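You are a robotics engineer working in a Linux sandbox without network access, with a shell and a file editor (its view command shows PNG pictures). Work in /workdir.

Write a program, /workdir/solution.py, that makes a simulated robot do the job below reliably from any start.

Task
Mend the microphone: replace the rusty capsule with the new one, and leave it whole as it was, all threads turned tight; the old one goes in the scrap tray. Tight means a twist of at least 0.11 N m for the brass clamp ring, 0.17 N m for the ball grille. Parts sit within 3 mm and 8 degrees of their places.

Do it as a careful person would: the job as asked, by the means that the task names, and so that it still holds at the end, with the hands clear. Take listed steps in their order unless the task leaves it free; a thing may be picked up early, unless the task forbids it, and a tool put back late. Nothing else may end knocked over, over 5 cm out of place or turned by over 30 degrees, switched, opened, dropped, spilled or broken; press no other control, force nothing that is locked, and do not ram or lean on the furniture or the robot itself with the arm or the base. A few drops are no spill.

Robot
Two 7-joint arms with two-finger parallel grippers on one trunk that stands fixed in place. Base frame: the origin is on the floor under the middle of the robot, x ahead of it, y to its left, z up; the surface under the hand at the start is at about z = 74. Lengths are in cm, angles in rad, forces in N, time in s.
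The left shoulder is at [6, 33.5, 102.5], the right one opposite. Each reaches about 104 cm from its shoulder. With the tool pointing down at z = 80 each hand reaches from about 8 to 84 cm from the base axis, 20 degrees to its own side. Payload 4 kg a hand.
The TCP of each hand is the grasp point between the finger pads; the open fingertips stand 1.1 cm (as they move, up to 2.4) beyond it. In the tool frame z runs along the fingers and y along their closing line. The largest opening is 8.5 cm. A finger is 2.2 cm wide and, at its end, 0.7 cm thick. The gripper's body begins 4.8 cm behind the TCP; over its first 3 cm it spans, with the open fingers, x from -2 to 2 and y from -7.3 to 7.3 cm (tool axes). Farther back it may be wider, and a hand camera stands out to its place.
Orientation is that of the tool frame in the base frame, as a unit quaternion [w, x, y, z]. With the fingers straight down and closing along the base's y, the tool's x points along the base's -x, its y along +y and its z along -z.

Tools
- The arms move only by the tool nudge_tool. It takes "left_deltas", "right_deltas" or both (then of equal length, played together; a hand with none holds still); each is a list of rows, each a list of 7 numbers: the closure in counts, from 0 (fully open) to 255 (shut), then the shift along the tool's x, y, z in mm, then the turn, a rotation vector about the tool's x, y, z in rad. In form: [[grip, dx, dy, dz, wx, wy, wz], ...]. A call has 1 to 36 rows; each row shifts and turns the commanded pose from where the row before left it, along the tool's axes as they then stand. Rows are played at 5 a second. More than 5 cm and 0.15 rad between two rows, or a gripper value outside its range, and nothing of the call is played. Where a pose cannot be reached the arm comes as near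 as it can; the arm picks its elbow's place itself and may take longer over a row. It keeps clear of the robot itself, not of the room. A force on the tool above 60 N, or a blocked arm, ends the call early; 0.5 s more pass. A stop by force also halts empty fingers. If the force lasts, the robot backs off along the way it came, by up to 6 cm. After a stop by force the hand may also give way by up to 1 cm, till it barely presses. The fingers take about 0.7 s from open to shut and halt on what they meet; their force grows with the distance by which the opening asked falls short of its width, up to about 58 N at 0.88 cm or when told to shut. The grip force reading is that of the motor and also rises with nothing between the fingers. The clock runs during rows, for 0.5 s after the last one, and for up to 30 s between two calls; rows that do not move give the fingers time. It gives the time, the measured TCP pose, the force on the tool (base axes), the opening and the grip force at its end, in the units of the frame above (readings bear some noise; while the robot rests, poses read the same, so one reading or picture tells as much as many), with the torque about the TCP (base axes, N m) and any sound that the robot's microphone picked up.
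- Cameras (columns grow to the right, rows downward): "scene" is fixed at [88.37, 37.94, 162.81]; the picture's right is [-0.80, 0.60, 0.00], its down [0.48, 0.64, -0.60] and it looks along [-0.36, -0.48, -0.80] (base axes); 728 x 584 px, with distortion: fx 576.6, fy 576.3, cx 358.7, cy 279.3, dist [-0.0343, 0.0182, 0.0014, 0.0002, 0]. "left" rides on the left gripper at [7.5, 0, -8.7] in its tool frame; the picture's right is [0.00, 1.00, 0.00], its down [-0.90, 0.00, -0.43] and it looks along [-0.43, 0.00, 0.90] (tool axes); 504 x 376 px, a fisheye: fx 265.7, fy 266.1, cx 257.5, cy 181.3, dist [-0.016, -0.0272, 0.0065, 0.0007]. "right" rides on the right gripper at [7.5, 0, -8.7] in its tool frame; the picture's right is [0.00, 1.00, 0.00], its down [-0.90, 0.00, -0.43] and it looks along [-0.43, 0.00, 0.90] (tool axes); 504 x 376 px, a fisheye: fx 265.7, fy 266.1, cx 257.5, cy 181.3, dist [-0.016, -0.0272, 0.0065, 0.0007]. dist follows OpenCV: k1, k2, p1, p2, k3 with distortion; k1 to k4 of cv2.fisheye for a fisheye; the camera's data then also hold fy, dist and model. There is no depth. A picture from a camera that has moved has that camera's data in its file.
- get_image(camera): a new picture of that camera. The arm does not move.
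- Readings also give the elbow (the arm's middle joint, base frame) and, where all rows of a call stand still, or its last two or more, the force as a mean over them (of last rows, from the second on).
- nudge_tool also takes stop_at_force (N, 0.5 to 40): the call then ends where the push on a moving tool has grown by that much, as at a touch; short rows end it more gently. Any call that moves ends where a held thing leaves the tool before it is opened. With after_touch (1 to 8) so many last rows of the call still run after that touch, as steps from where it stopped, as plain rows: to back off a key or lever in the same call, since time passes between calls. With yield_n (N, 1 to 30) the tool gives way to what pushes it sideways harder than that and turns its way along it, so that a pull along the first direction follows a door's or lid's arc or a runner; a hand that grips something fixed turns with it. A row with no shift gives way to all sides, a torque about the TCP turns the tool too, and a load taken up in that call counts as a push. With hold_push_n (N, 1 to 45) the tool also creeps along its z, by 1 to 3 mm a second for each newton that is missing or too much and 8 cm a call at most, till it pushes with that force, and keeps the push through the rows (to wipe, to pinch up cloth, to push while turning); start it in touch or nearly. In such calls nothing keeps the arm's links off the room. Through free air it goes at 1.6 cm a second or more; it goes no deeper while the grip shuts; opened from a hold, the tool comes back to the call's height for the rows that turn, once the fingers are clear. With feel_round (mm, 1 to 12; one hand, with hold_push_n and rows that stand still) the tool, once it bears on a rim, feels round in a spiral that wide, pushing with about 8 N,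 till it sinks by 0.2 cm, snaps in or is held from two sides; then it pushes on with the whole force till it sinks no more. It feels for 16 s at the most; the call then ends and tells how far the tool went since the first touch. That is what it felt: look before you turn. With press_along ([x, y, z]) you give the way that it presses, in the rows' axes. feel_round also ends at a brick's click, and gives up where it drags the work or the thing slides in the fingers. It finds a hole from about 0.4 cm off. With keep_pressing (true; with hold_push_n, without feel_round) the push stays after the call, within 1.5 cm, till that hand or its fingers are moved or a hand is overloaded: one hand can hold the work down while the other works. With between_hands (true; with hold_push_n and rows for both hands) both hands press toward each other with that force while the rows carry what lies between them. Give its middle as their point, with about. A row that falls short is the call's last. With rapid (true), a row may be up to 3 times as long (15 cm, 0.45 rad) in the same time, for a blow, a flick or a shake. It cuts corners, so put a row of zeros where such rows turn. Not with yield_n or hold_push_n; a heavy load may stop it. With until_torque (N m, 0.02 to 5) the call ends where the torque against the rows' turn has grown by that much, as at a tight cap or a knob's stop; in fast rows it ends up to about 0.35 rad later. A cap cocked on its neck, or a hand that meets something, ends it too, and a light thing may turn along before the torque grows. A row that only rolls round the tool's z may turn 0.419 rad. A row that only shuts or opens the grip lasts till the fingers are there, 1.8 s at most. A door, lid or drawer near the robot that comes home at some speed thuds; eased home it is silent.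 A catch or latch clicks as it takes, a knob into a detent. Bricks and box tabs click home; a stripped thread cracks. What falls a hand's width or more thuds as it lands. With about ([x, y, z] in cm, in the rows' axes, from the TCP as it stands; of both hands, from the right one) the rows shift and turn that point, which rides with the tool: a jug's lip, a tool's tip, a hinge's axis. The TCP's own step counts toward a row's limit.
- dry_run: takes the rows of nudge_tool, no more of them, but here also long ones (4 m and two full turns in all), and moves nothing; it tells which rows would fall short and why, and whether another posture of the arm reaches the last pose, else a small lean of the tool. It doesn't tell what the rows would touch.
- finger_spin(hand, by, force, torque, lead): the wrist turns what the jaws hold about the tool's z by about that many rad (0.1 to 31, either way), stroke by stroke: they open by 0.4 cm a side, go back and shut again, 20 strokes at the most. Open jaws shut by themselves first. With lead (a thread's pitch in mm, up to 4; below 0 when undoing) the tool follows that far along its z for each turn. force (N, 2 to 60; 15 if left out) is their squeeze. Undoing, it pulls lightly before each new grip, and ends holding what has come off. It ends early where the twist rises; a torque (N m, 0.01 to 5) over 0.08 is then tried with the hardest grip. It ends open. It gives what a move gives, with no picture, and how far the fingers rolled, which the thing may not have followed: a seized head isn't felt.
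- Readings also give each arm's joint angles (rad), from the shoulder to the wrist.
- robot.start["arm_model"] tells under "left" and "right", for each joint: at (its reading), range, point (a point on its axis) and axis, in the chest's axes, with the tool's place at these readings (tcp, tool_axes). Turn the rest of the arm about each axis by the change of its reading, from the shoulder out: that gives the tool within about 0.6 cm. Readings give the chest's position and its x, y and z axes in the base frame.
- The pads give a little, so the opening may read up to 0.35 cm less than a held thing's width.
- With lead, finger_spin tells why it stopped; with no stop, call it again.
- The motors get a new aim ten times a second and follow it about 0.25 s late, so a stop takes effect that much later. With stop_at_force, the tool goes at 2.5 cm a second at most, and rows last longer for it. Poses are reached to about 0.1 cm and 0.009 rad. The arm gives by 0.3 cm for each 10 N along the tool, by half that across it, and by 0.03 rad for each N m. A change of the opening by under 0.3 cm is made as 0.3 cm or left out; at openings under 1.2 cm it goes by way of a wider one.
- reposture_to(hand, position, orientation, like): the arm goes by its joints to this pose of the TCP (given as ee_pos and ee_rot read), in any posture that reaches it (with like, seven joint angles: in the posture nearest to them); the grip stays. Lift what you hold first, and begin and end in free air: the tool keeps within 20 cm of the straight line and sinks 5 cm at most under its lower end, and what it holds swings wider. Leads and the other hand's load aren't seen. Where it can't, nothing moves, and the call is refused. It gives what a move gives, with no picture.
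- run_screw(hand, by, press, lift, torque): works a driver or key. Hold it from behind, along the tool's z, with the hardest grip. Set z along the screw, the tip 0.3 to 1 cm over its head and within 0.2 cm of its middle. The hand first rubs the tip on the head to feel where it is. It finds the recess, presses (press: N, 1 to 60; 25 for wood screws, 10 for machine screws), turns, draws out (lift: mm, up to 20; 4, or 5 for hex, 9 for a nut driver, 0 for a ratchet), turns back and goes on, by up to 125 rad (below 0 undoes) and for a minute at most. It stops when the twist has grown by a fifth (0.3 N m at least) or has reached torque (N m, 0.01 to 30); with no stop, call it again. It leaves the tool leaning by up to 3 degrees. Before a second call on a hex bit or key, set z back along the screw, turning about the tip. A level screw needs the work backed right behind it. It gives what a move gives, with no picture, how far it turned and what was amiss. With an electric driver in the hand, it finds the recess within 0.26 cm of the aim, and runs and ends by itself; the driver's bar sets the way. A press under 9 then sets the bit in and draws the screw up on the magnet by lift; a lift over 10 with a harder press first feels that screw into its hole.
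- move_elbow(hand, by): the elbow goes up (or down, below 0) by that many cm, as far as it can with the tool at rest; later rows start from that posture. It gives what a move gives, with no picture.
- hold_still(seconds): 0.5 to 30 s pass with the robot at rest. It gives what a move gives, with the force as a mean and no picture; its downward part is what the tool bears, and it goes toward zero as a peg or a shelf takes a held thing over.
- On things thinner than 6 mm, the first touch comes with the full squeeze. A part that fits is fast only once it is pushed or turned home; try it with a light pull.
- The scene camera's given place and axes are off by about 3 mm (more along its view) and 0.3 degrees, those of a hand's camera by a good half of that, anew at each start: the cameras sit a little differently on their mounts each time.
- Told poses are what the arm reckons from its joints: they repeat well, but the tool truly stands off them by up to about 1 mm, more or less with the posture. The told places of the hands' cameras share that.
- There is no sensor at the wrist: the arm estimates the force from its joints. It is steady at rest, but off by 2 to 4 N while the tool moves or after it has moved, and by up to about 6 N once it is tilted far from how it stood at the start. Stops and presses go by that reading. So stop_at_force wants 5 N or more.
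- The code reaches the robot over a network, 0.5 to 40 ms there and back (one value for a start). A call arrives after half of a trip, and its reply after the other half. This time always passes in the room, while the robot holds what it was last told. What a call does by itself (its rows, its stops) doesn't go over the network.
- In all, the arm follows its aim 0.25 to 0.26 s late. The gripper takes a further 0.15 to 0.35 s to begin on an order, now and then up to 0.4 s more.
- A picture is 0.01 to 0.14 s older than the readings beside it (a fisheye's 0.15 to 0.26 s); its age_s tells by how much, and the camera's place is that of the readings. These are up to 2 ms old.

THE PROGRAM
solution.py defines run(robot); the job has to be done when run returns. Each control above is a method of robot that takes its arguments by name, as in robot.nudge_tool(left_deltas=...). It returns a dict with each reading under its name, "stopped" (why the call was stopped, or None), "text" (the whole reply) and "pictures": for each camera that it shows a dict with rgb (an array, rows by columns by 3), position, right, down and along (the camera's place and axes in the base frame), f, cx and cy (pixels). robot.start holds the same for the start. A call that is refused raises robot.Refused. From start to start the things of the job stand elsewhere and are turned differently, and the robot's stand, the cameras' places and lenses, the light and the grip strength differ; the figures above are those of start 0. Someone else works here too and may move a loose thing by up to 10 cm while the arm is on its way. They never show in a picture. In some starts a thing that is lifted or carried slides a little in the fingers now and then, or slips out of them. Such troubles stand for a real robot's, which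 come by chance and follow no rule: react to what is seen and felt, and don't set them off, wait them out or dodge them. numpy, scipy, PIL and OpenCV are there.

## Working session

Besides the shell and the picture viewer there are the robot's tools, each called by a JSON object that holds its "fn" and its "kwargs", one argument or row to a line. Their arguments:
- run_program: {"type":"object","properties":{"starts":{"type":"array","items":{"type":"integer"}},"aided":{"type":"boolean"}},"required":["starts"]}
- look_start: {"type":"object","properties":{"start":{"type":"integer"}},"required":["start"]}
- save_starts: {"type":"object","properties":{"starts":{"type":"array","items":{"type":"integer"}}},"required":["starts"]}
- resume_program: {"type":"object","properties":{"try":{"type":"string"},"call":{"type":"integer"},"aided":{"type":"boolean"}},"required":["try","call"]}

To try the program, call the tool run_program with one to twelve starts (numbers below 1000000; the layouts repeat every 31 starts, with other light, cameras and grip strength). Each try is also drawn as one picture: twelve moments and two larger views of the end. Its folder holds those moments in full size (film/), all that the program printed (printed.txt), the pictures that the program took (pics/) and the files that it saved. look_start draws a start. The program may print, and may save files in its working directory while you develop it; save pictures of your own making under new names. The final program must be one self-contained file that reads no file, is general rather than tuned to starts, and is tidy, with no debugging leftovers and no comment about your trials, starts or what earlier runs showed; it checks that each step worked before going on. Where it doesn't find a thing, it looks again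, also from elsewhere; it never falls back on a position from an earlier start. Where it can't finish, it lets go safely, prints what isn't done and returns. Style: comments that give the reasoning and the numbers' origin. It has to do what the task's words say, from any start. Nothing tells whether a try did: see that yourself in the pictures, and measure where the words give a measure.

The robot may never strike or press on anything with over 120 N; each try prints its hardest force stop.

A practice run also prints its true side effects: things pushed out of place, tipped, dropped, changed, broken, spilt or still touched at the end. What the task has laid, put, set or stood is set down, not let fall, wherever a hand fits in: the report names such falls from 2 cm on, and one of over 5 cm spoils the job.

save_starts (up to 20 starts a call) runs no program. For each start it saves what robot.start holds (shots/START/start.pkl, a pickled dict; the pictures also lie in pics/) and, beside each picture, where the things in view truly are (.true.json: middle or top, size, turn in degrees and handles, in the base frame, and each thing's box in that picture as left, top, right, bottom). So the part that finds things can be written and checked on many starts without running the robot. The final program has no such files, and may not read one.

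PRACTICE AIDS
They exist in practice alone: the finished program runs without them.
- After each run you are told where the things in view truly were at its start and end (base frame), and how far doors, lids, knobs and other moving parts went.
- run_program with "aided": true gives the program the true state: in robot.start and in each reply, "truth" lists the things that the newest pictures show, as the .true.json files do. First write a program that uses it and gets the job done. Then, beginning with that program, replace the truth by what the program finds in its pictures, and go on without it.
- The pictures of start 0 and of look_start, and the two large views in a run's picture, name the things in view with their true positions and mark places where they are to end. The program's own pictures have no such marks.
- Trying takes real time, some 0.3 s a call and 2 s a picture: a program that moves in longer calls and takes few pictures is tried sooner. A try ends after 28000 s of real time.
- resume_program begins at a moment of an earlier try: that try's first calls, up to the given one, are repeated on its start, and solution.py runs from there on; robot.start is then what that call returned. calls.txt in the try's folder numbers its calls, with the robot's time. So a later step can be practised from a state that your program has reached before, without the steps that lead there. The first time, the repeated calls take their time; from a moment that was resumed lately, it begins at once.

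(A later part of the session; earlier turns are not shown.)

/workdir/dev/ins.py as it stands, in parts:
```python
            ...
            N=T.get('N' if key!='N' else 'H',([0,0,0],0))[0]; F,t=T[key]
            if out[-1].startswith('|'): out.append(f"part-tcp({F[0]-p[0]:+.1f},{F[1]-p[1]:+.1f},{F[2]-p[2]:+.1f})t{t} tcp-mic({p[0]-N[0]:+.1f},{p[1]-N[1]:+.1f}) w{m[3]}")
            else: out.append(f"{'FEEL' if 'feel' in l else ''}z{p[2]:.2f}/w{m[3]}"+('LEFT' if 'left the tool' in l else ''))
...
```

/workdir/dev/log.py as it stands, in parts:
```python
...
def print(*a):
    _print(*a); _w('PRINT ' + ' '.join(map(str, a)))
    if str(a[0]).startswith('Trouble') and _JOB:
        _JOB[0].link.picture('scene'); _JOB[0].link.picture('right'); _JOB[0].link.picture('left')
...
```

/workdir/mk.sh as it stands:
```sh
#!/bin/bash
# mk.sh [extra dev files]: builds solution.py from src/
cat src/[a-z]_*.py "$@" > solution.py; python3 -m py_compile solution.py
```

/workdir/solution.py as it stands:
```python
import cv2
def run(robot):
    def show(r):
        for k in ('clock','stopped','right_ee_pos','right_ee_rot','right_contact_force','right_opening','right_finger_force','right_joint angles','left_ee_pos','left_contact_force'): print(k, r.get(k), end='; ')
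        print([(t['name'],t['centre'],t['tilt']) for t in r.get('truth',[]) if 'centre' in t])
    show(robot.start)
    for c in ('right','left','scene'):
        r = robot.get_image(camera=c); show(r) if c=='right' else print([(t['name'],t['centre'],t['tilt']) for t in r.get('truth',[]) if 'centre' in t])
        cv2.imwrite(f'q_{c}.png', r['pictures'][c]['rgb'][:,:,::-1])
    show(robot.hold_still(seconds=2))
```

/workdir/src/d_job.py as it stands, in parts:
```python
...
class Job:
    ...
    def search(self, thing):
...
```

View /workdir/v/a.png

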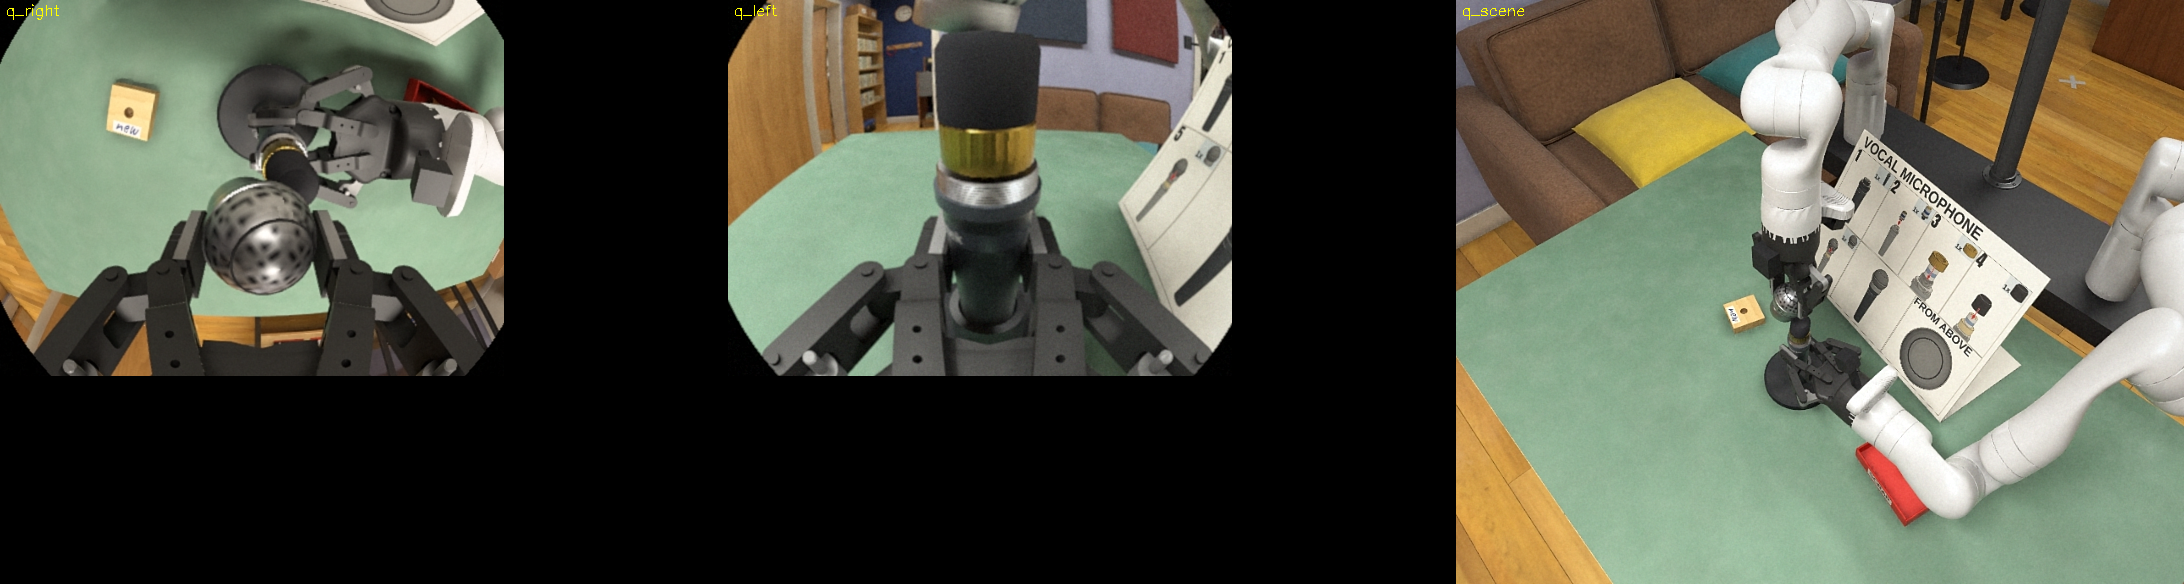

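```bash
cd /workdir && cat dev/slides.py | head -40; python3 dev/slides.py 'runs/031_*' | cut -c1-200 | head -40; for p in capsule ring grille; do echo $p; python3 dev/ins.py $p '027*' '028*' '031*' | sed 's/part-tcp/pt/; s/tcp-mic/tm/; s/\/w[0-9.]*//g; s/ w[0-9.]*//'; done
```

```text
"""offset of the carried part from the TCP, call by call, where the truth shows it"""
import re,sys,glob,numpy as np
K=dict(grille='G',filter='F',ring='R')
for f in sorted(sum((glob.glob(a+'/log.txt') for a in sys.argv[1:]),[])):
    print('==',f); last=None; out=[]
    for l in open(f):
        if not l.startswith('#') or ' R p=' not in l: continue
        w=l.split()[3]; top=w.split('/')[0]
        k='O' if top=='scrap' else 'N' if top=='mount:capsule' else K.get(top.split(':')[-1])
        m=re.search(rf' {k}\[([^]]*)\]y(-?\d+)t(\d+)',l); ff=float(re.search(r'ff=([\d.]+)',l)[1])
        if top!=last:
            if out: print(last,' '.join(out))
            last,out=top,[]
        if m and ff>1 and not re.search('unscrew|screw_on:[a-z]+$|screw_on:[a-z]+/grip',w):
            p=np.array(re.search(r'R p=\[([^]]*)\]',l)[1].split(','),float); d=np.array(m[1].split(','),float)-p
            out.append(f"{l.split()[0]}({np.hypot(*d[:2]):.1f},{d[2]:.1f},t{m[3]})")
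    if out: print(last,' '.join(out))
== runs/031_start207/log.txt
remove:grille #31(0.1,-0.2,t3) #32(0.0,-0.3,t0) #34(0.1,-0.3,t0) #35(0.1,-0.2,t0) #36(0.1,-0.2,t0)
remove:filter #41(0.2,-1.8,t0) #42(0.1,-1.7,t3) #43(0.1,-1.8,t0) #45(0.2,-1.7,t0) #46(0.1,-1.8,t0) #47(0.2,-1.7,t0)
remove:ring #61(0.2,-2.0,t3) #62(0.1,-2.0,t0) #64(0.1,-1.9,t0) #65(0.1,-1.9,t0) #66(0.1,-2.0,t0)
scrap #73(0.1,-1.9,t0) #75(0.1,-1.9,t3) #79(0.9,-1.7,t31) #81(0.9,-1.7,t28) #83(0.9,-1.7,t29) #84(0.9,-1.7,t29)
mount:capsule #104(0.3,-2.0,t1) #106(0.0,-2.1,t0) #107(0.1,-2.1,t0) #108(0.1,-2.0,t4) #110(0.1,-2.1,t1) #111(0.1,-2.1,t0) #112(0.1,-2.1,t1) #113(0.1,-2.1,t0) #115(0.1,-2.1,t1) #117(0.1,-2.1,t0)
mount:ring #124(0.1,-1.9,t0) #127(0.1,-1.9,t0) #128(0.2,-2.0,t3) #130(0.2,-2.0,t2) #131(0.1,-2.0,t0)
mount:filter #163(0.1,-1.7,t0) #165(0.0,-1.7,t0) #166(0.1,-1.8,t0) #167(0.1,-1.9,t3) #169(0.1,-1.8,t2) #170(0.0,-1.4,t2) #171(0.0,-1.4,t2)
mount:grille #180(0.1,-0.3,t0) #183(0.2,-0.3,t0) #184(0.1,-0.3,t4) #186(0.1,-0.4,t3) #187(0.1,-0.4,t0)
== runs/031_start209/log.txt
remove:grille #32(0.2,-0.3,t1) #33(0.1,-0.3,t1) #35(0.1,-0.3,t1) #36(0.0,-0.4,t1) #37(0.1,-0.3,t0)
remove:filter #42(0.1,-1.7,t0) #43(0.1,-1.7,t0) #44(0.2,-1.7,t0) #46(0.2,-1.7,t0) #47(0.2,-1.8,t0) #48(0.2,-1.7,t0)
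remove:ring #62(0.1,-1.8,t1) #63(0.0,-1.9,t0) #65(0.1,-1.9,t1) #66(0.0,-1.9,t1) #67(0.0,-1.9,t0)
scrap #74(0.2,-2.1,t0) #76(0.2,-2.1,t1) #80(0.1,-2.1,t1) #82(0.2,-2.1,t1) #84(0.2,-2.0,t1) #85(0.2,-2.1,t1)
mount:capsule #108(0.1,-2.0,t0) #109(0.0,-2.0,t1) #111(0.1,-1.9,t1) #112(0.0,-2.0,t0) #113(0.1,-2.0,t1) #118(0.0,-1.9,t1) #120(0.0,-1.9,t0)
mount:ring #129(0.0,-2.0,t0) #130(0.1,-1.9,t0) #131(0.1,-2.0,t0) #133(0.1,-2.0,t0) #134(0.0,-2.0,t0)
mount:filter #171(0.1,-1.8,t0) #172(0.0,-1.8,t0) #174(0.0,-1.8,t0) #175(0.1,-1.5,t9) #176(0.1,-1.5,t9) #177(0.2,-1.4,t1)
mount:grille #186(0.0,-0.4,t0) #189(0.1,-0.4,t0) #190(0.0,-0.4,t0) #192(0.0,-0.4,t0) #193(0.0,-0.5,t0)
== runs/031_start212/log.txt
remove:grille #29(0.2,-0.3,t0) #30(0.1,-0.2,t0) #32(0.1,-0.3,t0) #33(0.0,-0.3,t0) #34(0.1,-0.2,t0)
remove:filter #39(0.1,-1.8,t1) #40(0.0,-1.8,t1) #41(0.1,-1.7,t1) #43(0.1,-1.7,t1) #44(0.1,-1.8,t0) #45(0.0,-1.7,t0)
remove:ring #59(0.1,-1.8,t0) #60(0.1,-1.7,t0) #62(0.1,-1.7,t0) #63(0.1,-1.7,t0) #64(0.1,-1.7,t0)
scrap #69(0.1,-2.1,t0) #70(0.1,-2.1,t1) #72(0.0,-2.1,t1) #76(0.4,-2.1,t10) #78(0.3,-2.1,t7) #80(0.3,-2.1,t9) #81(0.3,-2.1,t9)
mount:capsule #103(0.1,-2.0,t1) #104(0.0,-2.0,t0) #105(0.0,-2.0,t0) #107(0.1,-2.0,t0) #108(0.0,-2.1,t0) #110(0.1,-2.0,t0) #111(0.1,-2.0,t0) #114(0.0,-2.0,t0) #115(0.1,-2.0,t1) #116(0.1,-1.9,t1)
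mount:ring #123(0.2,-1.8,t0) #125(0.1,-1.8,t0) #126(0.1,-1.8,t0) #127(0.0,-1.8,t0) #129(0.0,-1.9,t0) #130(0.0,-1.8,t0)
mount:filter #161(0.2,-1.6,t0) #163(0.1,-1.7,t0) #164(0.0,-1.7,t0) #165(0.1,-1.7,t0) #167(0.1,-1.7,t0) #168(0.1,-1.5,t2)
mount:grille #177(0.1,-0.4,t0) #179(0.1,-0.4,t0) #180(0.0,-0.5,t0) #181(0.1,-0.4,t0) #183(0.1,-0.4,t0) #184(0.0,-0.5,t0)
== runs/031_start213/log.txt
remove:grille #30(0.1,-0.4,t1) #31(0.1,-0.4,t1) #33(0.1,-0.3,t1) #34(0.1,-0.3,t1) #35(0.1,-0.3,t1)
remove:filter #41(0.0,-1.7,t0) #42(0.1,-1.7,t1) #44(0.0,-1.6,t0) #45(0.1,-1.7,t0) #46(0.1,-1.6,t0)
remove:ring #60(0.0,-1.7,t0) #61(0.1,-1.7,t0) #63(0.0,-1.7,t0) #64(0.0,-1.7,t0) #65(0.0,-1.7,t0)
scrap #70(0.2,-2.2,t0) #71(0.2,-2.2,t0) #73(0.1,-2.2,t0) #77(0.2,-2.1,t0) #79(0.2,-2.2,t0) #81(0.1,-2.1,t0) #82(0.1,-2.2,t0)
mount:capsule #102(0.1,-2.1,t0) #104(0.1,-2.1,t0) #105(0.1,-2.1,t0) #106(0.1,-2.1,t0) #108(0.0,-2.1,t0) #109(0.1,-2.1,t0) #111(0.1,-2.1,t0) #116(0.0,-2.0,t1) #117(0.1,-2.0,t1)
mount:ring #124(0.1,-1.9,t0) #126(0.0,-2.0,t0) #127(0.1,-1.9,t0) #128(0.1,-1.9,t0) #130(0.1,-2.0,t0) #131(0.0,-2.0,t0)
mount:filter #162(0.1,-1.8,t0) #164(0.1,-1.6,t0) #165(0.1,-1.6,t0) #166(0.0,-1.8,t0) #168(0.1,-1.7,t0) #169(0.1,-1.5,t1) #170(0.1,-1.4,t1)
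mount:grille #181(0.1,-0.3,t0) #182(0.1,-0.3,t0) #183(0.1,-0.3,t0) #185(0.0,-0.4,t0) #186(0.1,-0.4,t0)
== runs/031_start214/log.txt
remove:grille #31(0.2,-0.4,t0) #32(0.1,-0.3,t1) #34(0.1,-0.3,t1) #35(0.1,-0.3,t1) #36(0.1,-0.2,t0)
remove:filter #41(0.2,-1.6,t1) #42(0.2,-1.6,t1) #43(0.2,-1.6,t0) #45(0.2,-1.6,t0) #46(0.2,-1.4,t0) #47(0.2,-1.4,t0)
remove:ring #61(0.2,-1.9,t0) #62(0.1,-1.8,t0) #64(0.1,-1.7,t0) #65(0.1,-1.6,t0) #66(0.1,-1.7,t0)
capsule
027_117 | fit(+0.06,+0.03) q=0.62 pt(+0.0,+0.0,-2.0)t1 tm(-0.1,+0.1) z91.46
027_118 | fit(-0.04,+0.27) q=0.40 pt(+0.1,-0.1,-2.0)t0 tm(-0.1,+0.1) z91.41
027_120 | fit(+0.04,-0.04) q=0.53 pt(+0.1,-0.0,-2.1)t0 tm(-0.1,+0.0) z91.47
027_131 | fit(+0.00,+0.05) q=0.50 pt(-0.0,-0.2,-2.1)t0 tm(+0.0,+0.1) z91.52
027_134 | fit(+0.06,+0.05) q=0.61 pt(+0.0,+0.1,-2.1)t0 tm(-0.0,+0.0) z91.48
027_137 | fit(-0.01,-0.10) q=0.58 pt(+0.0,+0.0,-2.0)t1 tm(+0.1,-0.0) z91.37
027_140 | fit(+0.01,-0.12) q=0.51 pt(-0.0,-0.0,-2.0)t0 tm(-0.1,+0.0) z91.44
027_18 | fit(+0.03,-0.03) q=0.59 pt(-0.0,-0.1,-2.0)t0 tm(-0.1,+0.1) z91.43
028_141 | fit(+0.04,+0.16) q=0.39 pt(+0.0,-0.0,-2.0)t0 tm(-0.0,+0.0) z91.46
028_142 | fit(+0.01,-0.08) q=0.54 pt(-0.1,-0.0,-2.0)t0 tm(-0.0,-0.1) z91.51
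028_143 | fit(-0.03,-0.06) q=0.50 pt(+0.0,-0.1,-2.0)t0 tm(-0.0,+0.1) z91.40
028_144 | fit(-0.02,+0.05) q=0.62 pt(+0.1,+0.1,-2.0)t0 tm(-0.1,-0.1) z91.43
028_145 | fit(-0.15,-0.14) q=0.59 pt(+0.0,+0.1,-2.0)t1 tm(+0.0,+0.0) z91.48
028_146 | fit(-0.04,-0.03) q=0.53 pt(-0.0,+0.0,-2.0)t0 tm(+0.0,+0.1) z91.41
028_147 | fit(+0.01,+0.05) q=0.55 pt(-0.1,+0.1,-2.1)t0 tm(-0.0,-0.1) z91.50
028_148 | fit(+0.08,-0.03) q=0.57 pt(+0.0,-0.1,-2.0)t0 tm(+0.1,-0.0) z91.51
028_150 | fit(-0.01,+0.06) q=0.54 pt(-0.0,-0.0,-2.1)t0 tm(+0.0,-0.1) z91.52
028_153 | fit(+0.01,-0.02) q=0.63 pt(+0.0,+0.0,-2.0)t0 tm(-0.0,-0.1) z91.43
028_154 | fit(+0.06,-0.03) q=0.60 pt(+0.0,-0.0,-2.1)t0 tm(+0.1,+0.0) z91.50
031_207 | fit(-0.20,-0.18) q=0.55 pt(+0.0,+0.1,-2.1)t1 tm(+0.1,-0.1) z91.52
031_209 | fit(-0.05,-0.09) q=0.52 pt(+0.0,-0.0,-1.9)t1 tm(-0.1,+0.0) z91.41
031_212 | fit(-0.03,+0.04) q=0.52 pt(+0.1,+0.0,-2.0)t0 tm(-0.1,+0.0) z91.46
031_213 | fit(-0.03,+0.07) q=0.59 pt(-0.0,+0.0,-2.1)t0 tm(-0.1,-0.0) z91.51
031_214 | fit(-0.02,-0.17) q=0.59 pt(+0.1,-0.1,-2.0)t0 tm(-0.1,+0.1) z91.44
031_215 | fit(+0.00,-0.09) q=0.53 pt(-0.0,+0.1,-2.0)t0 tm(+0.0,-0.1) z91.47
031_216 | fit(+0.00,-0.05) q=0.58 pt(+0.0,-0.0,-2.0)t0 tm(-0.0,+0.0) z91.43
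031_217 | fit(+0.08,+0.05) q=0.61 pt(-0.0,-0.1,-2.1)t0 tm(+0.0,-0.0) z91.53
031_218 | fit(+0.03,-0.08) q=0.63 pt(-0.1,-0.0,-1.9)t0 tm(+0.1,-0.1) z91.43
031_219 | fit(+0.02,+0.04) q=0.53 pt(-0.0,-0.0,-2.1)t0 tm(+0.0,-0.1) z91.55
031_220 | fit(-0.04,+0.00) q=0.53 pt(-0.0,+0.0,-2.0)t0 tm(-0.1,-0.1) z91.46
031_221 | fit(-0.02,+0.02) q=0.65 pt(-0.0,+0.1,-2.1)t0 tm(-0.1,-0.1) z91.45
ring
027_117 | fit(+0.27,+0.08) q=0.73 pt(+0.0,-0.1,-1.8)t0 tm(-0.1,+0.1) z90.30
027_118 | fit(+0.03,+0.04) q=0.74 pt(-0.1,-0.0,-1.8)t0 tm(+0.1,+0.0) z90.32
027_120 | fit(+0.06,-0.02) q=0.76 pt(+0.0,-0.1,-1.9)t1 tm(-0.1,+0.0) z90.41
027_131 | fit(+0.02,+0.07) q=0.78 pt(+0.0,-0.1,-1.9)t0 tm(-0.0,+0.1) z90.44
027_134 | fit(+0.08,-0.03) q=0.74 pt(+0.0,-0.0,-2.0)t0 tm(+0.0,+0.0) z90.44
027_137 | fit(+0.11,+0.04) q=0.75 pt(-0.0,+0.1,-1.8)t1 tm(+0.0,+0.0) z90.32
027_140 | fit(+0.04,+0.01) q=0.76 pt(-0.1,-0.0,-2.0)t0 tm(-0.0,+0.0) z90.46
027_18 | fit(+0.17,-0.01) q=0.73 pt(-0.0,-0.0,-1.8)t0 tm(-0.1,+0.0) z90.32
028_141 | fit(+0.17,+0.00) q=0.76 pt(+0.0,-0.0,-1.8)t1 tm(-0.0,+0.0) z90.38
028_142 | fit(+0.15,-0.01) q=0.72 pt(+0.0,+0.0,-1.9)t0 tm(-0.1,-0.0) z90.42
028_143 | fit(-0.01,+0.01) q=0.74 pt(-0.1,-0.0,-2.0)t0 tm(-0.0,+0.0) z90.49
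028_144 | fit(+0.10,+0.03) q=0.73 pt(-0.0,+0.1,-1.9)t0 tm(-0.1,-0.1) z90.39
028_145 | fit(+0.07,-0.01) q=0.73 pt(+0.1,+0.1,-2.0)t2 tm(+0.0,+0.0) z90.48
028_146 | fit(+0.12,+0.02) q=0.75 pt(+0.0,-0.0,-1.9)t0 tm(-0.0,+0.0) z90.34
028_147 | fit(+0.11,+0.03) q=0.73 pt(+0.0,+0.1,-2.0)t0 tm(-0.0,-0.1) z90.44
028_148 | fit(+0.19,+0.04) q=0.74 pt(-0.0,+0.0,-1.8)t1 tm(+0.1,-0.0) z90.36
028_150 | fit(+0.08,+0.00) q=0.71 pt(-0.1,-0.0,-1.9)t0 tm(-0.0,+0.0) z90.40
028_153 | fit(+0.04,+0.02) q=0.76 pt(+0.0,+0.0,-1.8)t0 tm(-0.0,-0.0) z90.39
028_154 | fit(+0.13,+0.02) q=0.76 pt(-0.0,+0.0,-1.8)t1 tm(-0.1,-0.1) z90.32
031_207 | fit(+0.01,-0.05) q=0.70 pt(+0.1,+0.1,-2.0)t2 tm(+0.0,-0.0) z90.49
031_209 | fit(+0.06,-0.02) q=0.75 pt(-0.0,-0.0,-2.0)t0 tm(-0.2,+0.0) z90.49
031_212 | fit(+0.17,-0.01) q=0.75 pt(-0.0,-0.0,-1.9)t0 tm(-0.1,+0.0) z90.35
031_213 | fit(+0.06,+0.06) q=0.74 pt(+0.0,+0.1,-2.0)t0 tm(+0.0,-0.1) z90.45
031_214 | fit(+0.13,+0.02) q=0.74 pt(+0.0,-0.1,-1.9)t0 tm(-0.1,+0.1) z90.40
031_215 | fit(+0.02,+0.02) q=0.72 pt(-0.1,+0.1,-1.9)t0 tm(-0.1,-0.1) z90.44
031_216 | fit(+0.21,-0.02) q=0.75 pt(+0.1,-0.1,-1.9)t0 tm(+0.0,-0.0) z92.40 FEELz90.25
031_217 | fit(+0.09,+0.10) q=0.75 pt(-0.0,+0.0,-1.9)t0 tm(+0.1,-0.1) z90.38
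031_218 | fit(+0.41,+0.00) q=0.54 pt(-0.0,+0.0,-1.6)t0 tm(+0.1,-0.1) z90.05
031_219 | fit(+0.17,-0.01) q=0.76 pt(+0.1,+0.0,-1.9)t0 tm(-0.1,-0.0) z90.39
031_220 | fit(-0.01,-0.01) q=0.76 pt(-0.0,-0.0,-2.0)t0 tm(+0.0,+0.0) z90.47
031_221 | fit(+0.10,+0.03) q=0.74 pt(-0.0,+0.0,-1.8)t0 tm(-0.1,-0.1) z90.37
grille
027_117 | fit(+0.16,+0.05) q=0.45 pt(+0.1,-0.1,-0.4)t0 tm(-0.1,+0.1) z90.34
027_118 | fit(+0.11,+0.08) q=0.41 pt(+0.1,-0.0,-0.3)t1 tm(+0.0,+0.0) z90.30
027_120 | fit(+0.14,+0.10) q=0.51 pt(+0.1,-0.1,-0.4)t0 tm(-0.1,+0.1) z90.32
027_131 | fit(+0.03,+0.01) q=0.47 pt(-0.0,-0.1,-0.4)t0 tm(-0.1,+0.0) z90.33
027_134 | fit(-0.04,+0.00) q=0.48 pt(-0.0,+0.0,-0.4)t0 tm(+0.1,-0.1) z90.14
027_137 | fit(-0.02,+0.00) q=0.53 pt(-0.0,+0.0,-0.4)t0 tm(+0.0,-0.0) z90.37
027_140 | fit(+0.01,+0.02) q=0.53 pt(+0.0,-0.0,-0.5)t0 tm(-0.0,+0.0) z90.37
027_18 | fit(+0.04,+0.01) q=0.51 pt(+0.0,-0.1,-0.4)t0 tm(-0.0,+0.1) z90.36
028_141 | fit(+0.10,+0.00) q=0.50 pt(-0.0,-0.0,-0.4)t0 tm(+0.0,-0.1) z90.33
028_142 | fit(-0.03,+0.00) q=0.48 pt(-0.0,+0.1,-0.4)t0 tm(+0.0,-0.1) z90.36
028_143 | fit(-0.03,+0.03) q=0.51 pt(-0.1,-0.1,-0.4)t0 tm(+0.1,+0.1) z90.36
028_144 | fit(-0.08,+0.03) q=0.54 pt(-0.1,+0.1,-0.5)t0 tm(-0.1,-0.3) z90.40
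028_145 | fit(-0.12,-0.03) q=0.32 pt(+0.0,+0.0,-0.5)t2 tm(+0.0,-0.0) z90.43
028_146 | fit(-0.04,+0.09) q=0.41 pt(-0.0,-0.0,-0.4)t1 tm(-0.1,+0.0) z90.37
028_147 | fit(+0.04,+0.01) q=0.44 pt(-0.0,+0.1,-0.4)t0 tm(+0.0,-0.1) z90.36
028_148 | fit(+0.23,+0.09) q=0.42 pt(+0.0,-0.1,-0.2)t0 tm(-0.0,-0.0) z90.23
028_150 | fit(+0.08,+0.04) q=0.46 pt(-0.0,+0.0,-0.4)t0 tm(+0.0,-0.0) z90.30
028_153 | fit(+0.07,+0.08) q=0.45 pt(+0.0,+0.0,-0.3)t0 tm(+0.1,-0.2) z90.32
028_154 | fit(+0.05,+0.01) q=0.51 pt(+0.0,+0.0,-0.5)t0 tm(+0.1,-0.0) z90.41
031_207 | fit(+0.30,-0.17) q=0.38 pt(-0.0,+0.1,-0.4)t3 tm(+0.0,-0.1) z90.29
031_209 | fit(+0.04,+0.01) q=0.49 pt(+0.0,-0.0,-0.4)t0 tm(+0.0,-0.2) z90.41
031_212 | fit(+0.04,+0.05) q=0.50 pt(+0.0,-0.0,-0.4)t0 tm(-0.0,-0.1) z90.37
031_213 | fit(+0.08,+0.07) q=0.48 pt(+0.0,-0.0,-0.4)t0 tm(+0.0,+0.0) z90.30
031_214 | fit(+0.01,+0.05) q=0.53 pt(+0.0,-0.0,-0.5)t0 tm(-0.1,-0.1) z90.44
031_215 | fit(-0.04,+0.06) q=0.46 pt(-0.1,+0.1,-0.4)t1 tm(-0.0,-0.1) z90.40
031_216 | fit(+0.06,+0.00) q=0.44 pt(-0.1,-0.1,-0.4)t0 tm(+0.1,+0.1) z90.36
031_217 | fit(-0.34,+0.10) q=0.45 pt(-0.0,+0.0,-0.8)t2 tm(+0.0,-0.1) z90.80 FEELz90.74 | fit(-0.02,+0.11) q=0.46 part-tcp(+0.0,+0.0,-0.4)t0 tcp-mic(-0.1,+0.1) w5.09 z90.35
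031_218 | fit(+0.02,+0.06) q=0.61 pt(+0.1,+0.0,-0.5)t0 tm(+0.1,-0.1) z90.50
031_219 | fit(+0.11,-0.01) q=0.39 pt(+0.0,+0.1,-0.3)t0 tm(-0.0,-0.1) z90.23
031_220 | fit(-0.02,-0.02) q=0.48 pt(+0.0,+0.0,-0.4)t0 tm(-0.1,-0.0) z90.39
031_221 | fit(+0.04,+0.01) q=0.49 pt(-0.0,+0.0,-0.3)t0 tm(+0.0,-0.2) z90.37
```

```bash
cd /workdir && cat > dev/turns.py <<'EOF'
"""per stroke: turned, twist (from readings), handle yaw"""
import re,glob,sys
for d in sorted(sum((glob.glob('runs/'+p) for p in sys.argv[1:]),[])):
    try: L=open(d+'/log.txt').read().split('\n')
    except: continue
    H=90; out=[]; prev=None; j0=None; tot=0; last=''; ff=0
    for l in L:
        m=re.search(r' H\[.*?\]y(-?\d+)',l)
        if m: H=int(m[1])
        m=re.search(r'steady L .* ff=(\S+)',l)
        if m: ff=max(ff,float(m[1]))
        if ' R p=' not in l: continue
        w=l.split()[3]; top=w.split('/')[0]
        if top!=last and top in('remove:filter','scrap','mount:ring','mount:grille'): out.append(f'H{H}')
        if top!=last: tot=0
        last=top
        if 'screw_on' not in w or 'Ltz' not in l: continue
        j,tz,wd,lt=[float(re.search(p,l)[1]) for p in(r'j7=(\S+)',r' tz=(\S+)',r' w=(\S+)',r'Ltz=(\S+)')]
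        held=float(re.search(r'ff=(\S+)',l)[1])>5
        if '/grip' in w: j0=j; stop=''
        elif held and j0 is not None and 'lower_on' not in w: prev=(j,tz-lt); stop+='S'*('STOP' in l)
        elif prev and not held:
            tot+=j0-prev[0]; out.append(f'{tot:.1f}{stop}:{(prev[1]-tz+lt)/2:.2f}'+f'({H})'*(abs(H-90)>2)); prev=j0=None
    print(d[5:].replace('start',''),f'{ff:.0f}N',' '.join(out).replace(' 0.',' .').replace(':0.',':.'),f'H{H}')
EOF
python3 dev/turns.py '028*' '031*'
```

```text
028_141 42N H90 H90 H90 H90 4.6:.01 5.1:-0.03 9.6:.04 10.1:.05 10.7:.02 11.1:.15 11.4S:.40 H90 4.5:-0.01 5.0:-0.01 6.6S:.02 9.8:.03 13.5:.00 13.8:.10 14.1S:.21 14.3:.52(76) H76
028_142 49N H90 H91 H91 4.8:.04 9.7:-0.04 11.2:.01 11.5:.09 11.9S:.41 H90 4.8:.04 9.8:.04 14.0:.06 14.3:.08 14.6:.24 15.0S:.48(84) H84
028_143 36N H90 H90 H90 5.2:-0.03 10.2:-0.03 11.0S:.04 11.3:.01 11.7:.13 12.0:.18 12.2S:.47 H89 5.1:.08 10.1:.03 14.1:-0.01 14.4:.08 14.8S:.32 H89
028_144 39N H90 H90 H90 5.0:-0.02 9.7S:.05 10.2:-0.01 11.1:.01 11.4:.08 11.8S:.49(84) H84 5.0:-0.02(83) 5.4:.02(83) 10.3:.09(83) 13.9:-0.01(83) 14.2:.15(83) 14.6:.46(83) H83
028_145 38N H90 H90 H90 H90 5.1:.05 10.4:.02 11.6:.03 11.9:.23 H90 5.0:-0.01 10.3:.01 14.4:.03 14.7:.11 15.0:.29 H90
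028_146 28N H90 H91 H91 4.8:.01 9.7:-0.04 11.1:-0.01 11.4:.12 11.8:.24 H91 H91 5.0:-0.04 5.8S:.03 10.0:.07 14.0:.09 14.4:.19 14.7:.30 H91
028_147 48N H90 H90 H90 4.8:.07 5.3:.02 9.9:-0.04 10.4:.02 10.8:.01 11.1:.14 11.4:.18 11.8S:.31 H89 H89 4.8:.05 5.3:.02 9.9:.03 10.4:.04 13.5:.04 13.8:.15 14.1S:.29 H89
028_148 42N H90 H90 H90 5.1:.10 10.1:.06 11.2:-0.02 11.5:.12 11.9:.17 12.0S:.32(83) H82 5.1:-0.02(81) 10.1:.05(81) 14.1:-0.05(81) 14.4:.06(81) 14.7:.14(81) 15.1S:.68(76) H76
028_150 46N H90 H90 H90 4.7:-0.01 5.1:-0.01 9.8:-0.08 10.2:.05 10.9:.06 11.2:.13 11.6S:.35 H89 4.5:.02 5.0:.01 9.8:.06 10.2:-0.05 13.6:.05 13.9:.15 14.2:.31 H89
028_152 54N H90 H90 H90 H90 H90 H90 H90
028_153 43N H90 H90 H91 4.8:.03 5.2:.02 6.4S:.02 10.2:.07 11.1:-0.09 11.4:.12 11.6S:.16 12.0:.59(80) H79 4.8:-0.04(79) 5.2:.05(79) 10.0:.04(79) 13.8:.08(79) 14.1:.11(79) 14.4:.35(79) H79
028_154 31N H90 H90 H90 4.6:.07 5.1:.01 9.6:.02 10.1:.02 10.6:-0.01 10.9:.01 11.2:.26 H90 4.6:.06 5.2:.02 9.6:.04 10.1:-0.03 13.2:.07 13.5:.22 13.8:.28 H90
031_207 51N H90 H92 H92 .5S:.04 5.1:-0.00 10.4:.01 11.5:.05 11.8:.08 12.2:.21 12.5S:.28 H91 5.0:.01 10.3:.01 14.4:.02 14.7:.07 15.1:.38 H91
031_209 55N H90 H90 H89 4.8:-0.00 5.3:.00 9.9:.08 10.4:.00 10.8:.01 11.1:.14 11.4:.11 11.6S:.53(84) H84 4.8:.12(82) 5.2:.03(82) 9.8:-0.01(82) 10.3:.01(82) 13.5:.05(82) 13.8:.10(82) 14.1:.45(82) H82
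031_212 53N H90 H90 H90 4.7:-0.04 5.1:-0.01 9.8:.01 10.2:.04 10.9:.06 11.2:.15 11.6S:.40 H90 4.6:.01 9.3:.15 9.8:.03 13.6:-0.10 13.9:.13 14.2:.30 H90
031_213 48N H90 H91 H90 4.5:.05 5.1:-0.04 9.5:.03 10.0:-0.01 10.6:.01 10.9:.12 11.3S:.55 H89 4.5:-0.02 5.1:.01 9.5:.17 10.1:.02 13.3:-0.07 13.6:.08 13.9:.31 H89
031_214 37N H90 H90 H90 H90 H90 4.8:-0.01 5.2:.00 6.2S:.00 10.1:-0.01 11.0:-0.02 11.3:.11 11.6:.10 11.8S:.54(85) H85 4.9:.05(84) 9.8:.00(84) 13.9:.04(84) 14.2:.13(84) 14.5:.38(84) H84
031_215 46N H90 H90 H91 4.7S:.01 5.2:.03 10.1:.00 11.0:.00 11.4:.10 11.7:.14 12.0S:.30 H89 H89 4.8:.08 5.2:-0.01 10.1:-0.04 13.8:-0.07 14.1:.10 14.4:.29 H89
031_216 47N H90 H90 H90 4.6:.01 5.1:.04 9.6:.04 10.1:.04 10.6:.09 10.9:.23 H90 4.6:-0.03 5.2:.03 9.6:-0.00 10.1:.02 13.2:-0.01 13.6:.08 13.9:.35 H90
031_217 51N H90 H90 H90 4.6:.06 5.1:.01 9.7:.03 10.1:-0.14 10.7:-0.01 11.0:.16 11.4S:.37 H89 H89 4.6:.03 5.1:-0.04 9.6:-0.05 10.1:.00 13.4:-0.02 13.7:.10 14.0:.29 H89
031_218 41N H90 H92 H92 5.0:.05 10.0:.01 11.3:.04 11.6:.10 11.9:.25 H92 4.8:.00 9.8:.03 14.0:-0.06 14.3:.12 14.6:.33 H92
031_219 54N H90 H90 H90 5.0:.08 10.0:-0.04 11.3:-0.03 11.6:.11 12.0:.13 12.3:.34 H90 4.8:.10 9.8:.09 14.0:-0.08 14.3:.15 14.6:.35 H90
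031_220 30N H90 H90 H90 .8S:.02 4.7:.00 5.2:.00 9.6:-0.02 10.1:.00 10.6:.01 10.9:.01 11.2:.22 H90 H90 2.3S:.00 5.0:.01 9.5:.01 10.0:.03 13.3:-0.03 13.6:.13 13.9:.31 H90
031_221 41N H90 H90 H90 4.6:-0.08 5.1:.04 9.7:-0.01 10.2:.02 10.7:.01 11.0:.10 11.4S:.44(82) H81 4.6:.01(81) 5.1:.01(81) 9.6:.02(81) 10.1:.02(81) 13.4:.02(81) 13.7:.08(81) 14.0:.31(81) H81
```

```bash
cd /workdir; ./mk.sh; diff solution.py keep/sol_030.py && echo same; wc -l src/*; cat src/a_head.py
```

```text
same
   79 src/a_head.py
  195 src/b_view.py
  157 src/c_arm.py
  512 src/d_job.py
  943 total
"""Replace the capsule of a vocal microphone that stands in a service stand.

The handle sits loose in its stand, so the left hand holds it from the side while the right hand
works from above: grille, pop filter and clamp ring come off and are parked on the table, the rusty
capsule goes to the scrap tray, the new one is pushed home, and the parts go back in reverse order.
Lengths are in cm and in the base frame, angles in rad, forces in N, twists in N m.
"""
import time
from collections import namedtuple

import cv2
import numpy as np
from scipy.spatial.transform import Rotation

TABLE = 74.0
UP = np.array([0.0, 0.0, 1.0])


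def rot(vector):
    return Rotation.from_rotvec(vector).as_matrix()


def rotvec(matrix):
    return Rotation.from_matrix(matrix).as_rotvec()


def at(xy, z):
    return np.array([xy[0], xy[1], z], float)


def length(v):
    return float(np.linalg.norm(v))


def unit(v):
    return v / length(v)


# A shape is a list of point sets: first its body, of which the silhouette shows, then sharp circles
# on its top. Heights count from its foot. All sizes were measured in the hand cameras' pictures.
def round_shape(outline, circles=()):
    a = np.linspace(0, 2 * np.pi, 48, endpoint=False)
    return [np.vstack([np.c_[r * np.cos(a), r * np.sin(a), 0 * a + h] for r, h in rings])
            for rings in [outline] + [[circle] for circle in circles]]


def box_shape(x, y, z):
    return [np.array([[i * x, j * y, k * z] for i in (-0.5, 0.5) for j in (-0.5, 0.5) for k in (0, 1)])]


# A thing is found by its colour, the width of its patch in a plan of the table, and the least score
# that tells it from look-alikes. A part also has its seat (the height of its foot on the microphone)
# and its hold, the height of the TCP over its foot. The fingertips reach 2.4 cm beyond the TCP, so
# these holds keep them 0.2 cm over the ring's foot and the capsule's flange, and 0.7 cm over the foot
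# of the filter, which sits on a ring of its own width.
class Thing:
    def __init__(self, name, shape, colour, width, least, seat=None, hold=None):
        self.name, self.shape, self.colour, self.width, self.least = name, shape, colour, width, least
        self.seat, self.hold, self.height = seat, hold, shape[0][:, 2].max()


BALL = [(2.5 * np.cos(a), 3.25 + 2.5 * np.sin(a)) for a in np.radians([-45, -25, 25, 45, 65, 85])]
GRILLE = Thing("ball grille", round_shape([(2.03, 0), (2.05, 1.3), (2.56, 3.0), (2.56, 3.5)] + BALL, [(1.75, 5.27)]),
               "steel", 5.15, 0.24, seat=86.8, hold=3.3)
FILTER = Thing("pop filter", round_shape([(1.6, 0), (1.6, 2.3), (1.4, 2.7)]), "black", 3.17, 0.5, seat=89.0, hold=3.1)
RING = Thing("clamp ring", round_shape([(1.55, 0), (1.55, 1.35)], [(1.03, 1.35)]), "brass", 3.17, 0.5, seat=87.6, hold=2.6)
CAPSULE = round_shape([(0.58, 0), (1.17, 0.9), (1.17, 1.2), (0.98, 3.5), (0.9, 3.6)], [(0.91, 3.6)])
OLD = Thing("rusty capsule", CAPSULE, "rust", 1.96, 0.33, seat=87.5, hold=3.85)
NEW = Thing("new capsule", CAPSULE, "gold", 1.96, 0.33, seat=87.5, hold=3.85)
# The bare top of the handle: two threaded steps and the capsule's socket.
NECK = Thing("neck", round_shape([(1.88, 0), (1.88, 0.6), (1.77, 1.35), (1.28, 2.2)], [(0.7, 2.2), (1.28, 2.2), (1.77, 1.35)]),
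             "steel", 3.76, 0.33, seat=86.2)
STAND = Thing("stand", round_shape([(5.96, 0), (5.96, 1.4), (5.76, 1.6)]), "black", 10.0, 0.4)  # its foot plate
BLOCK = Thing("wooden block", box_shape(6.0, 6.0, 1.8), "wood", 6.0, 0.4)
TRAY = Thing("scrap tray", box_shape(12.7, 8.7, 2.5), "red", 10.0, 0.6)
IN_BLOCK = TABLE + 0.9  # the foot of the new capsule as it waits in the block
TRAY_FLOOR = TABLE + 0.4
```

```bash
cd /workdir; cat src/c_arm.py
```

```text
# ---------------------------------------------------------------------------------------- moving

DOWN = np.diag([-1.0, 1.0, -1.0])  # the tool's axes with the fingers down, at yaw 0
HAND = 31.0  # from the wrist to the TCP, by the arm's model
REACH = 72.8  # from the shoulder to the wrist; stretched straight it is 73.5
ROLL_END = 2.85  # the wrist rolls 3.05 rad either way
OPEN = 8.5
LIGHT, FIRM, HARD = 18, 30, 200  # grips, in N; the last is more than any gripper has

# The tool is turned by yaw about the vertical and then tipped over by the rotation vector lean; jaws
# is the opening asked for. What a target leaves out stays as it was, but a new place gets its own lean.
Pose = namedtuple("Pose", "place yaw lean jaws", defaults=[None] * 4)


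class Trouble(Exception):
    """A step didn't work out."""


def axes_of(pose):
    return rot(pose.lean) @ rot(pose.yaw * UP) @ DOWN


class Link:
    """The robot with its latest readings, and what it has heard."""

    def __init__(self, robot):
        self.robot, self.now, self.sounds = robot, robot.start, ""
        self.strength = 58.0  # of the grippers; the first hard grip tells the true figure
        self.arms = Arm(self, "left"), Arm(self, "right")

    def call(self, control, **arguments):
        try:
            self.now = getattr(self.robot, control)(**arguments)
        except self.robot.Refused as reason:
            raise Trouble(f"a move was refused: {reason}") from None
        self.sounds += "".join(line for line in self.now["text"].split("\n") if line.startswith("heard"))

    def picture(self, camera):
        time.sleep(0.3)  # a picture is up to 0.26 s old, and has to show the arm at rest
        reply = self.robot.get_image(camera=camera)
        self.now = {**self.now, **reply}
        return reply["pictures"][camera]

    def play(self, paths, **options):
        """Run arms through their lists of poses; True if a touch, a twist or the like ended that early."""
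        for first in range(0, max(map(len, paths.values())), 36):
            batch = {arm: poses[first:first + 36] for arm, poses in paths.items()}
            self.call("nudge_tool", **{f"{arm.side}_deltas": arm.rows(poses) for arm, poses in batch.items()}, **options)
            if self.now["stopped"] or "feel_round" in options:
                # Now the rows of both arms count from where the tools stand.
                for arm in self.arms:
                    arm.aim = min(batch.get(arm) or [arm.aim], key=arm.miss)
                    arm.correct(1.0)
                return True
            for arm, poses in batch.items():
                arm.aim = poses[-1]
        return False


class Arm:
    """One arm. Rows count from the commanded pose, not the measured one, so that pose is kept here."""

    def __init__(self, link, side):
        self.link, self.side = link, side
        self.shoulder = np.array([6.0, 33.0 if side == "left" else -33.0, 102.5])
        self.aim = Pose(self.place, 0.0, np.zeros(3), OPEN)
        self.correct(1.0)

    def reading(self, name):
        return np.array(self.link.now[f"{self.side}_{name}"], float)

    place = property(lambda self: self.reading("ee_pos"))
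    axes = property(lambda self: Rotation.from_quat(np.roll(self.reading("ee_rot"), -1)).as_matrix())
    force = property(lambda self: self.reading("contact_force"))
    twist = property(lambda self: self.reading("torque")[2])
    opening = property(lambda self: float(self.reading("opening")))

    def miss(self, pose):
        return length(self.place - pose.place) + 10 * length(rotvec(self.axes.T @ axes_of(pose)))

    def correct(self, part):
        """Move what is taken for the commanded pose by that part of the way to the measured one."""
        aim = self.aim
        yaw = aim.yaw + rotvec(rot(aim.lean).T @ self.axes @ (rot(aim.yaw * UP) @ DOWN).T)[2]
        measured = self.place, yaw, rotvec(self.axes @ (rot(yaw * UP) @ DOWN).T)
        self.aim = Pose(*(a + part * (b - a) for a, b in zip(aim, measured)), aim.jaws)

    def yaw_at(self, roll):
        """The yaw at which the right wrist stands at this roll."""
        return self.aim.yaw + roll - self.reading("joint angles")[6]

    def lean_for(self, place):
        """The least lean toward the shoulder that brings a place within reach; the farther, the more to spare."""
        out = unit(at(place - self.shoulder, 0))
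        for angle in np.arange(0, 0.95, 0.004):
            lean = angle * np.cross(out, UP)
            if length(place + rot(lean) @ (HAND * UP) - self.shoulder) <= REACH - 5 * angle:
                break
        return lean

    def path(self, targets, step=4.0, roll=0.22):
        """The poses, row by row, on straight lines through the targets."""
        poses, start = [], self.aim
        for end in targets:
            if end.place is not None:
                place = np.array(end.place, float)
                end = end._replace(place=place, lean=self.lean_for(place) if end.lean is None else end.lean)
            end = Pose(*(a if b is None else b for a, b in zip(start, end)))
            way, tip, turn = length(end.place - start.place), length(end.lean - start.lean), abs(end.yaw - start.yaw)
            # A row may turn by 0.15 rad, or by more if it only rolls and shifts by less than 1 mm.
            count = min(max(way / step, (tip + turn) / min(roll, 0.14)), max(way / min(step, 0.09), turn / roll, tip / 0.005))
            count = max(1, int(np.ceil(count - 1e-6)))
            poses += [Pose(*(a + (b - a) * (i + 1) / count for a, b in zip(start[:3], end)), end.jaws)
                      for i in range(count)]
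            start = end
        return poses

    def rows(self, poses):
        return [[float(np.clip(255 * (1 - b.jaws / OPEN), 0, 255)),
                 *np.round(10 * axes_of(a).T @ (b.place - a.place), 6).tolist(),
                 *np.round(rotvec(axes_of(a).T @ axes_of(b)), 7).tolist()]
                for a, b in zip([self.aim] + poses, poses)]

    def play(self, *targets, step=4.0, roll=0.22, **options):
        """A move that may be in touch with something; True if it was stopped."""
        return self.link.play({self: self.path(targets, step, roll)}, **options)

    def go(self, *targets, step=4.0):
        """A move through free air, checked at its end."""
        if self.play(*targets, step=step):
            raise Trouble(f"the {self.side} arm {self.link.now['stopped']}")
        if self.miss(self.aim) > 1.0:
            self.correct(1.0)
            raise Trouble(f"the {self.side} arm fell short")
        self.correct(0.3)  # a little each time, since the readings scatter by half a mm

    def take_posture(self, pose, joints):
        """The start may have the shoulder flipped, with its first joint near the end of its range."""
        turn = np.roll(Rotation.from_matrix(axes_of(pose)).as_quat(), 1)
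        self.link.call("reposture_to", hand=self.side, position=list(pose.place), orientation=turn.tolist(), like=joints)
        self.aim = pose._replace(place=np.array(pose.place, float), jaws=self.aim.jaws)
        self.correct(1.0)

    def raised(self, by):
        return Pose(self.aim.place + by * UP, lean=self.aim.lean)

    def squeeze(self, width, force):
        """The grip begins 0.2 cm under a thing's width and has its whole strength 0.75 cm further on."""
        self.play(Pose(jaws=max(0, width - 0.2 - 0.75 * force / self.link.strength)))
        return self.holds(width)

    def holds(self, width):
        """Empty jaws read under 0.3 N and a rigid thing over 15; foam gives way, with about 7 N a cm."""
        force = self.reading("finger_force")
        return force > 1 and -(0.3 if force > 15 else 1.3) < self.opening - width < 0.3
```

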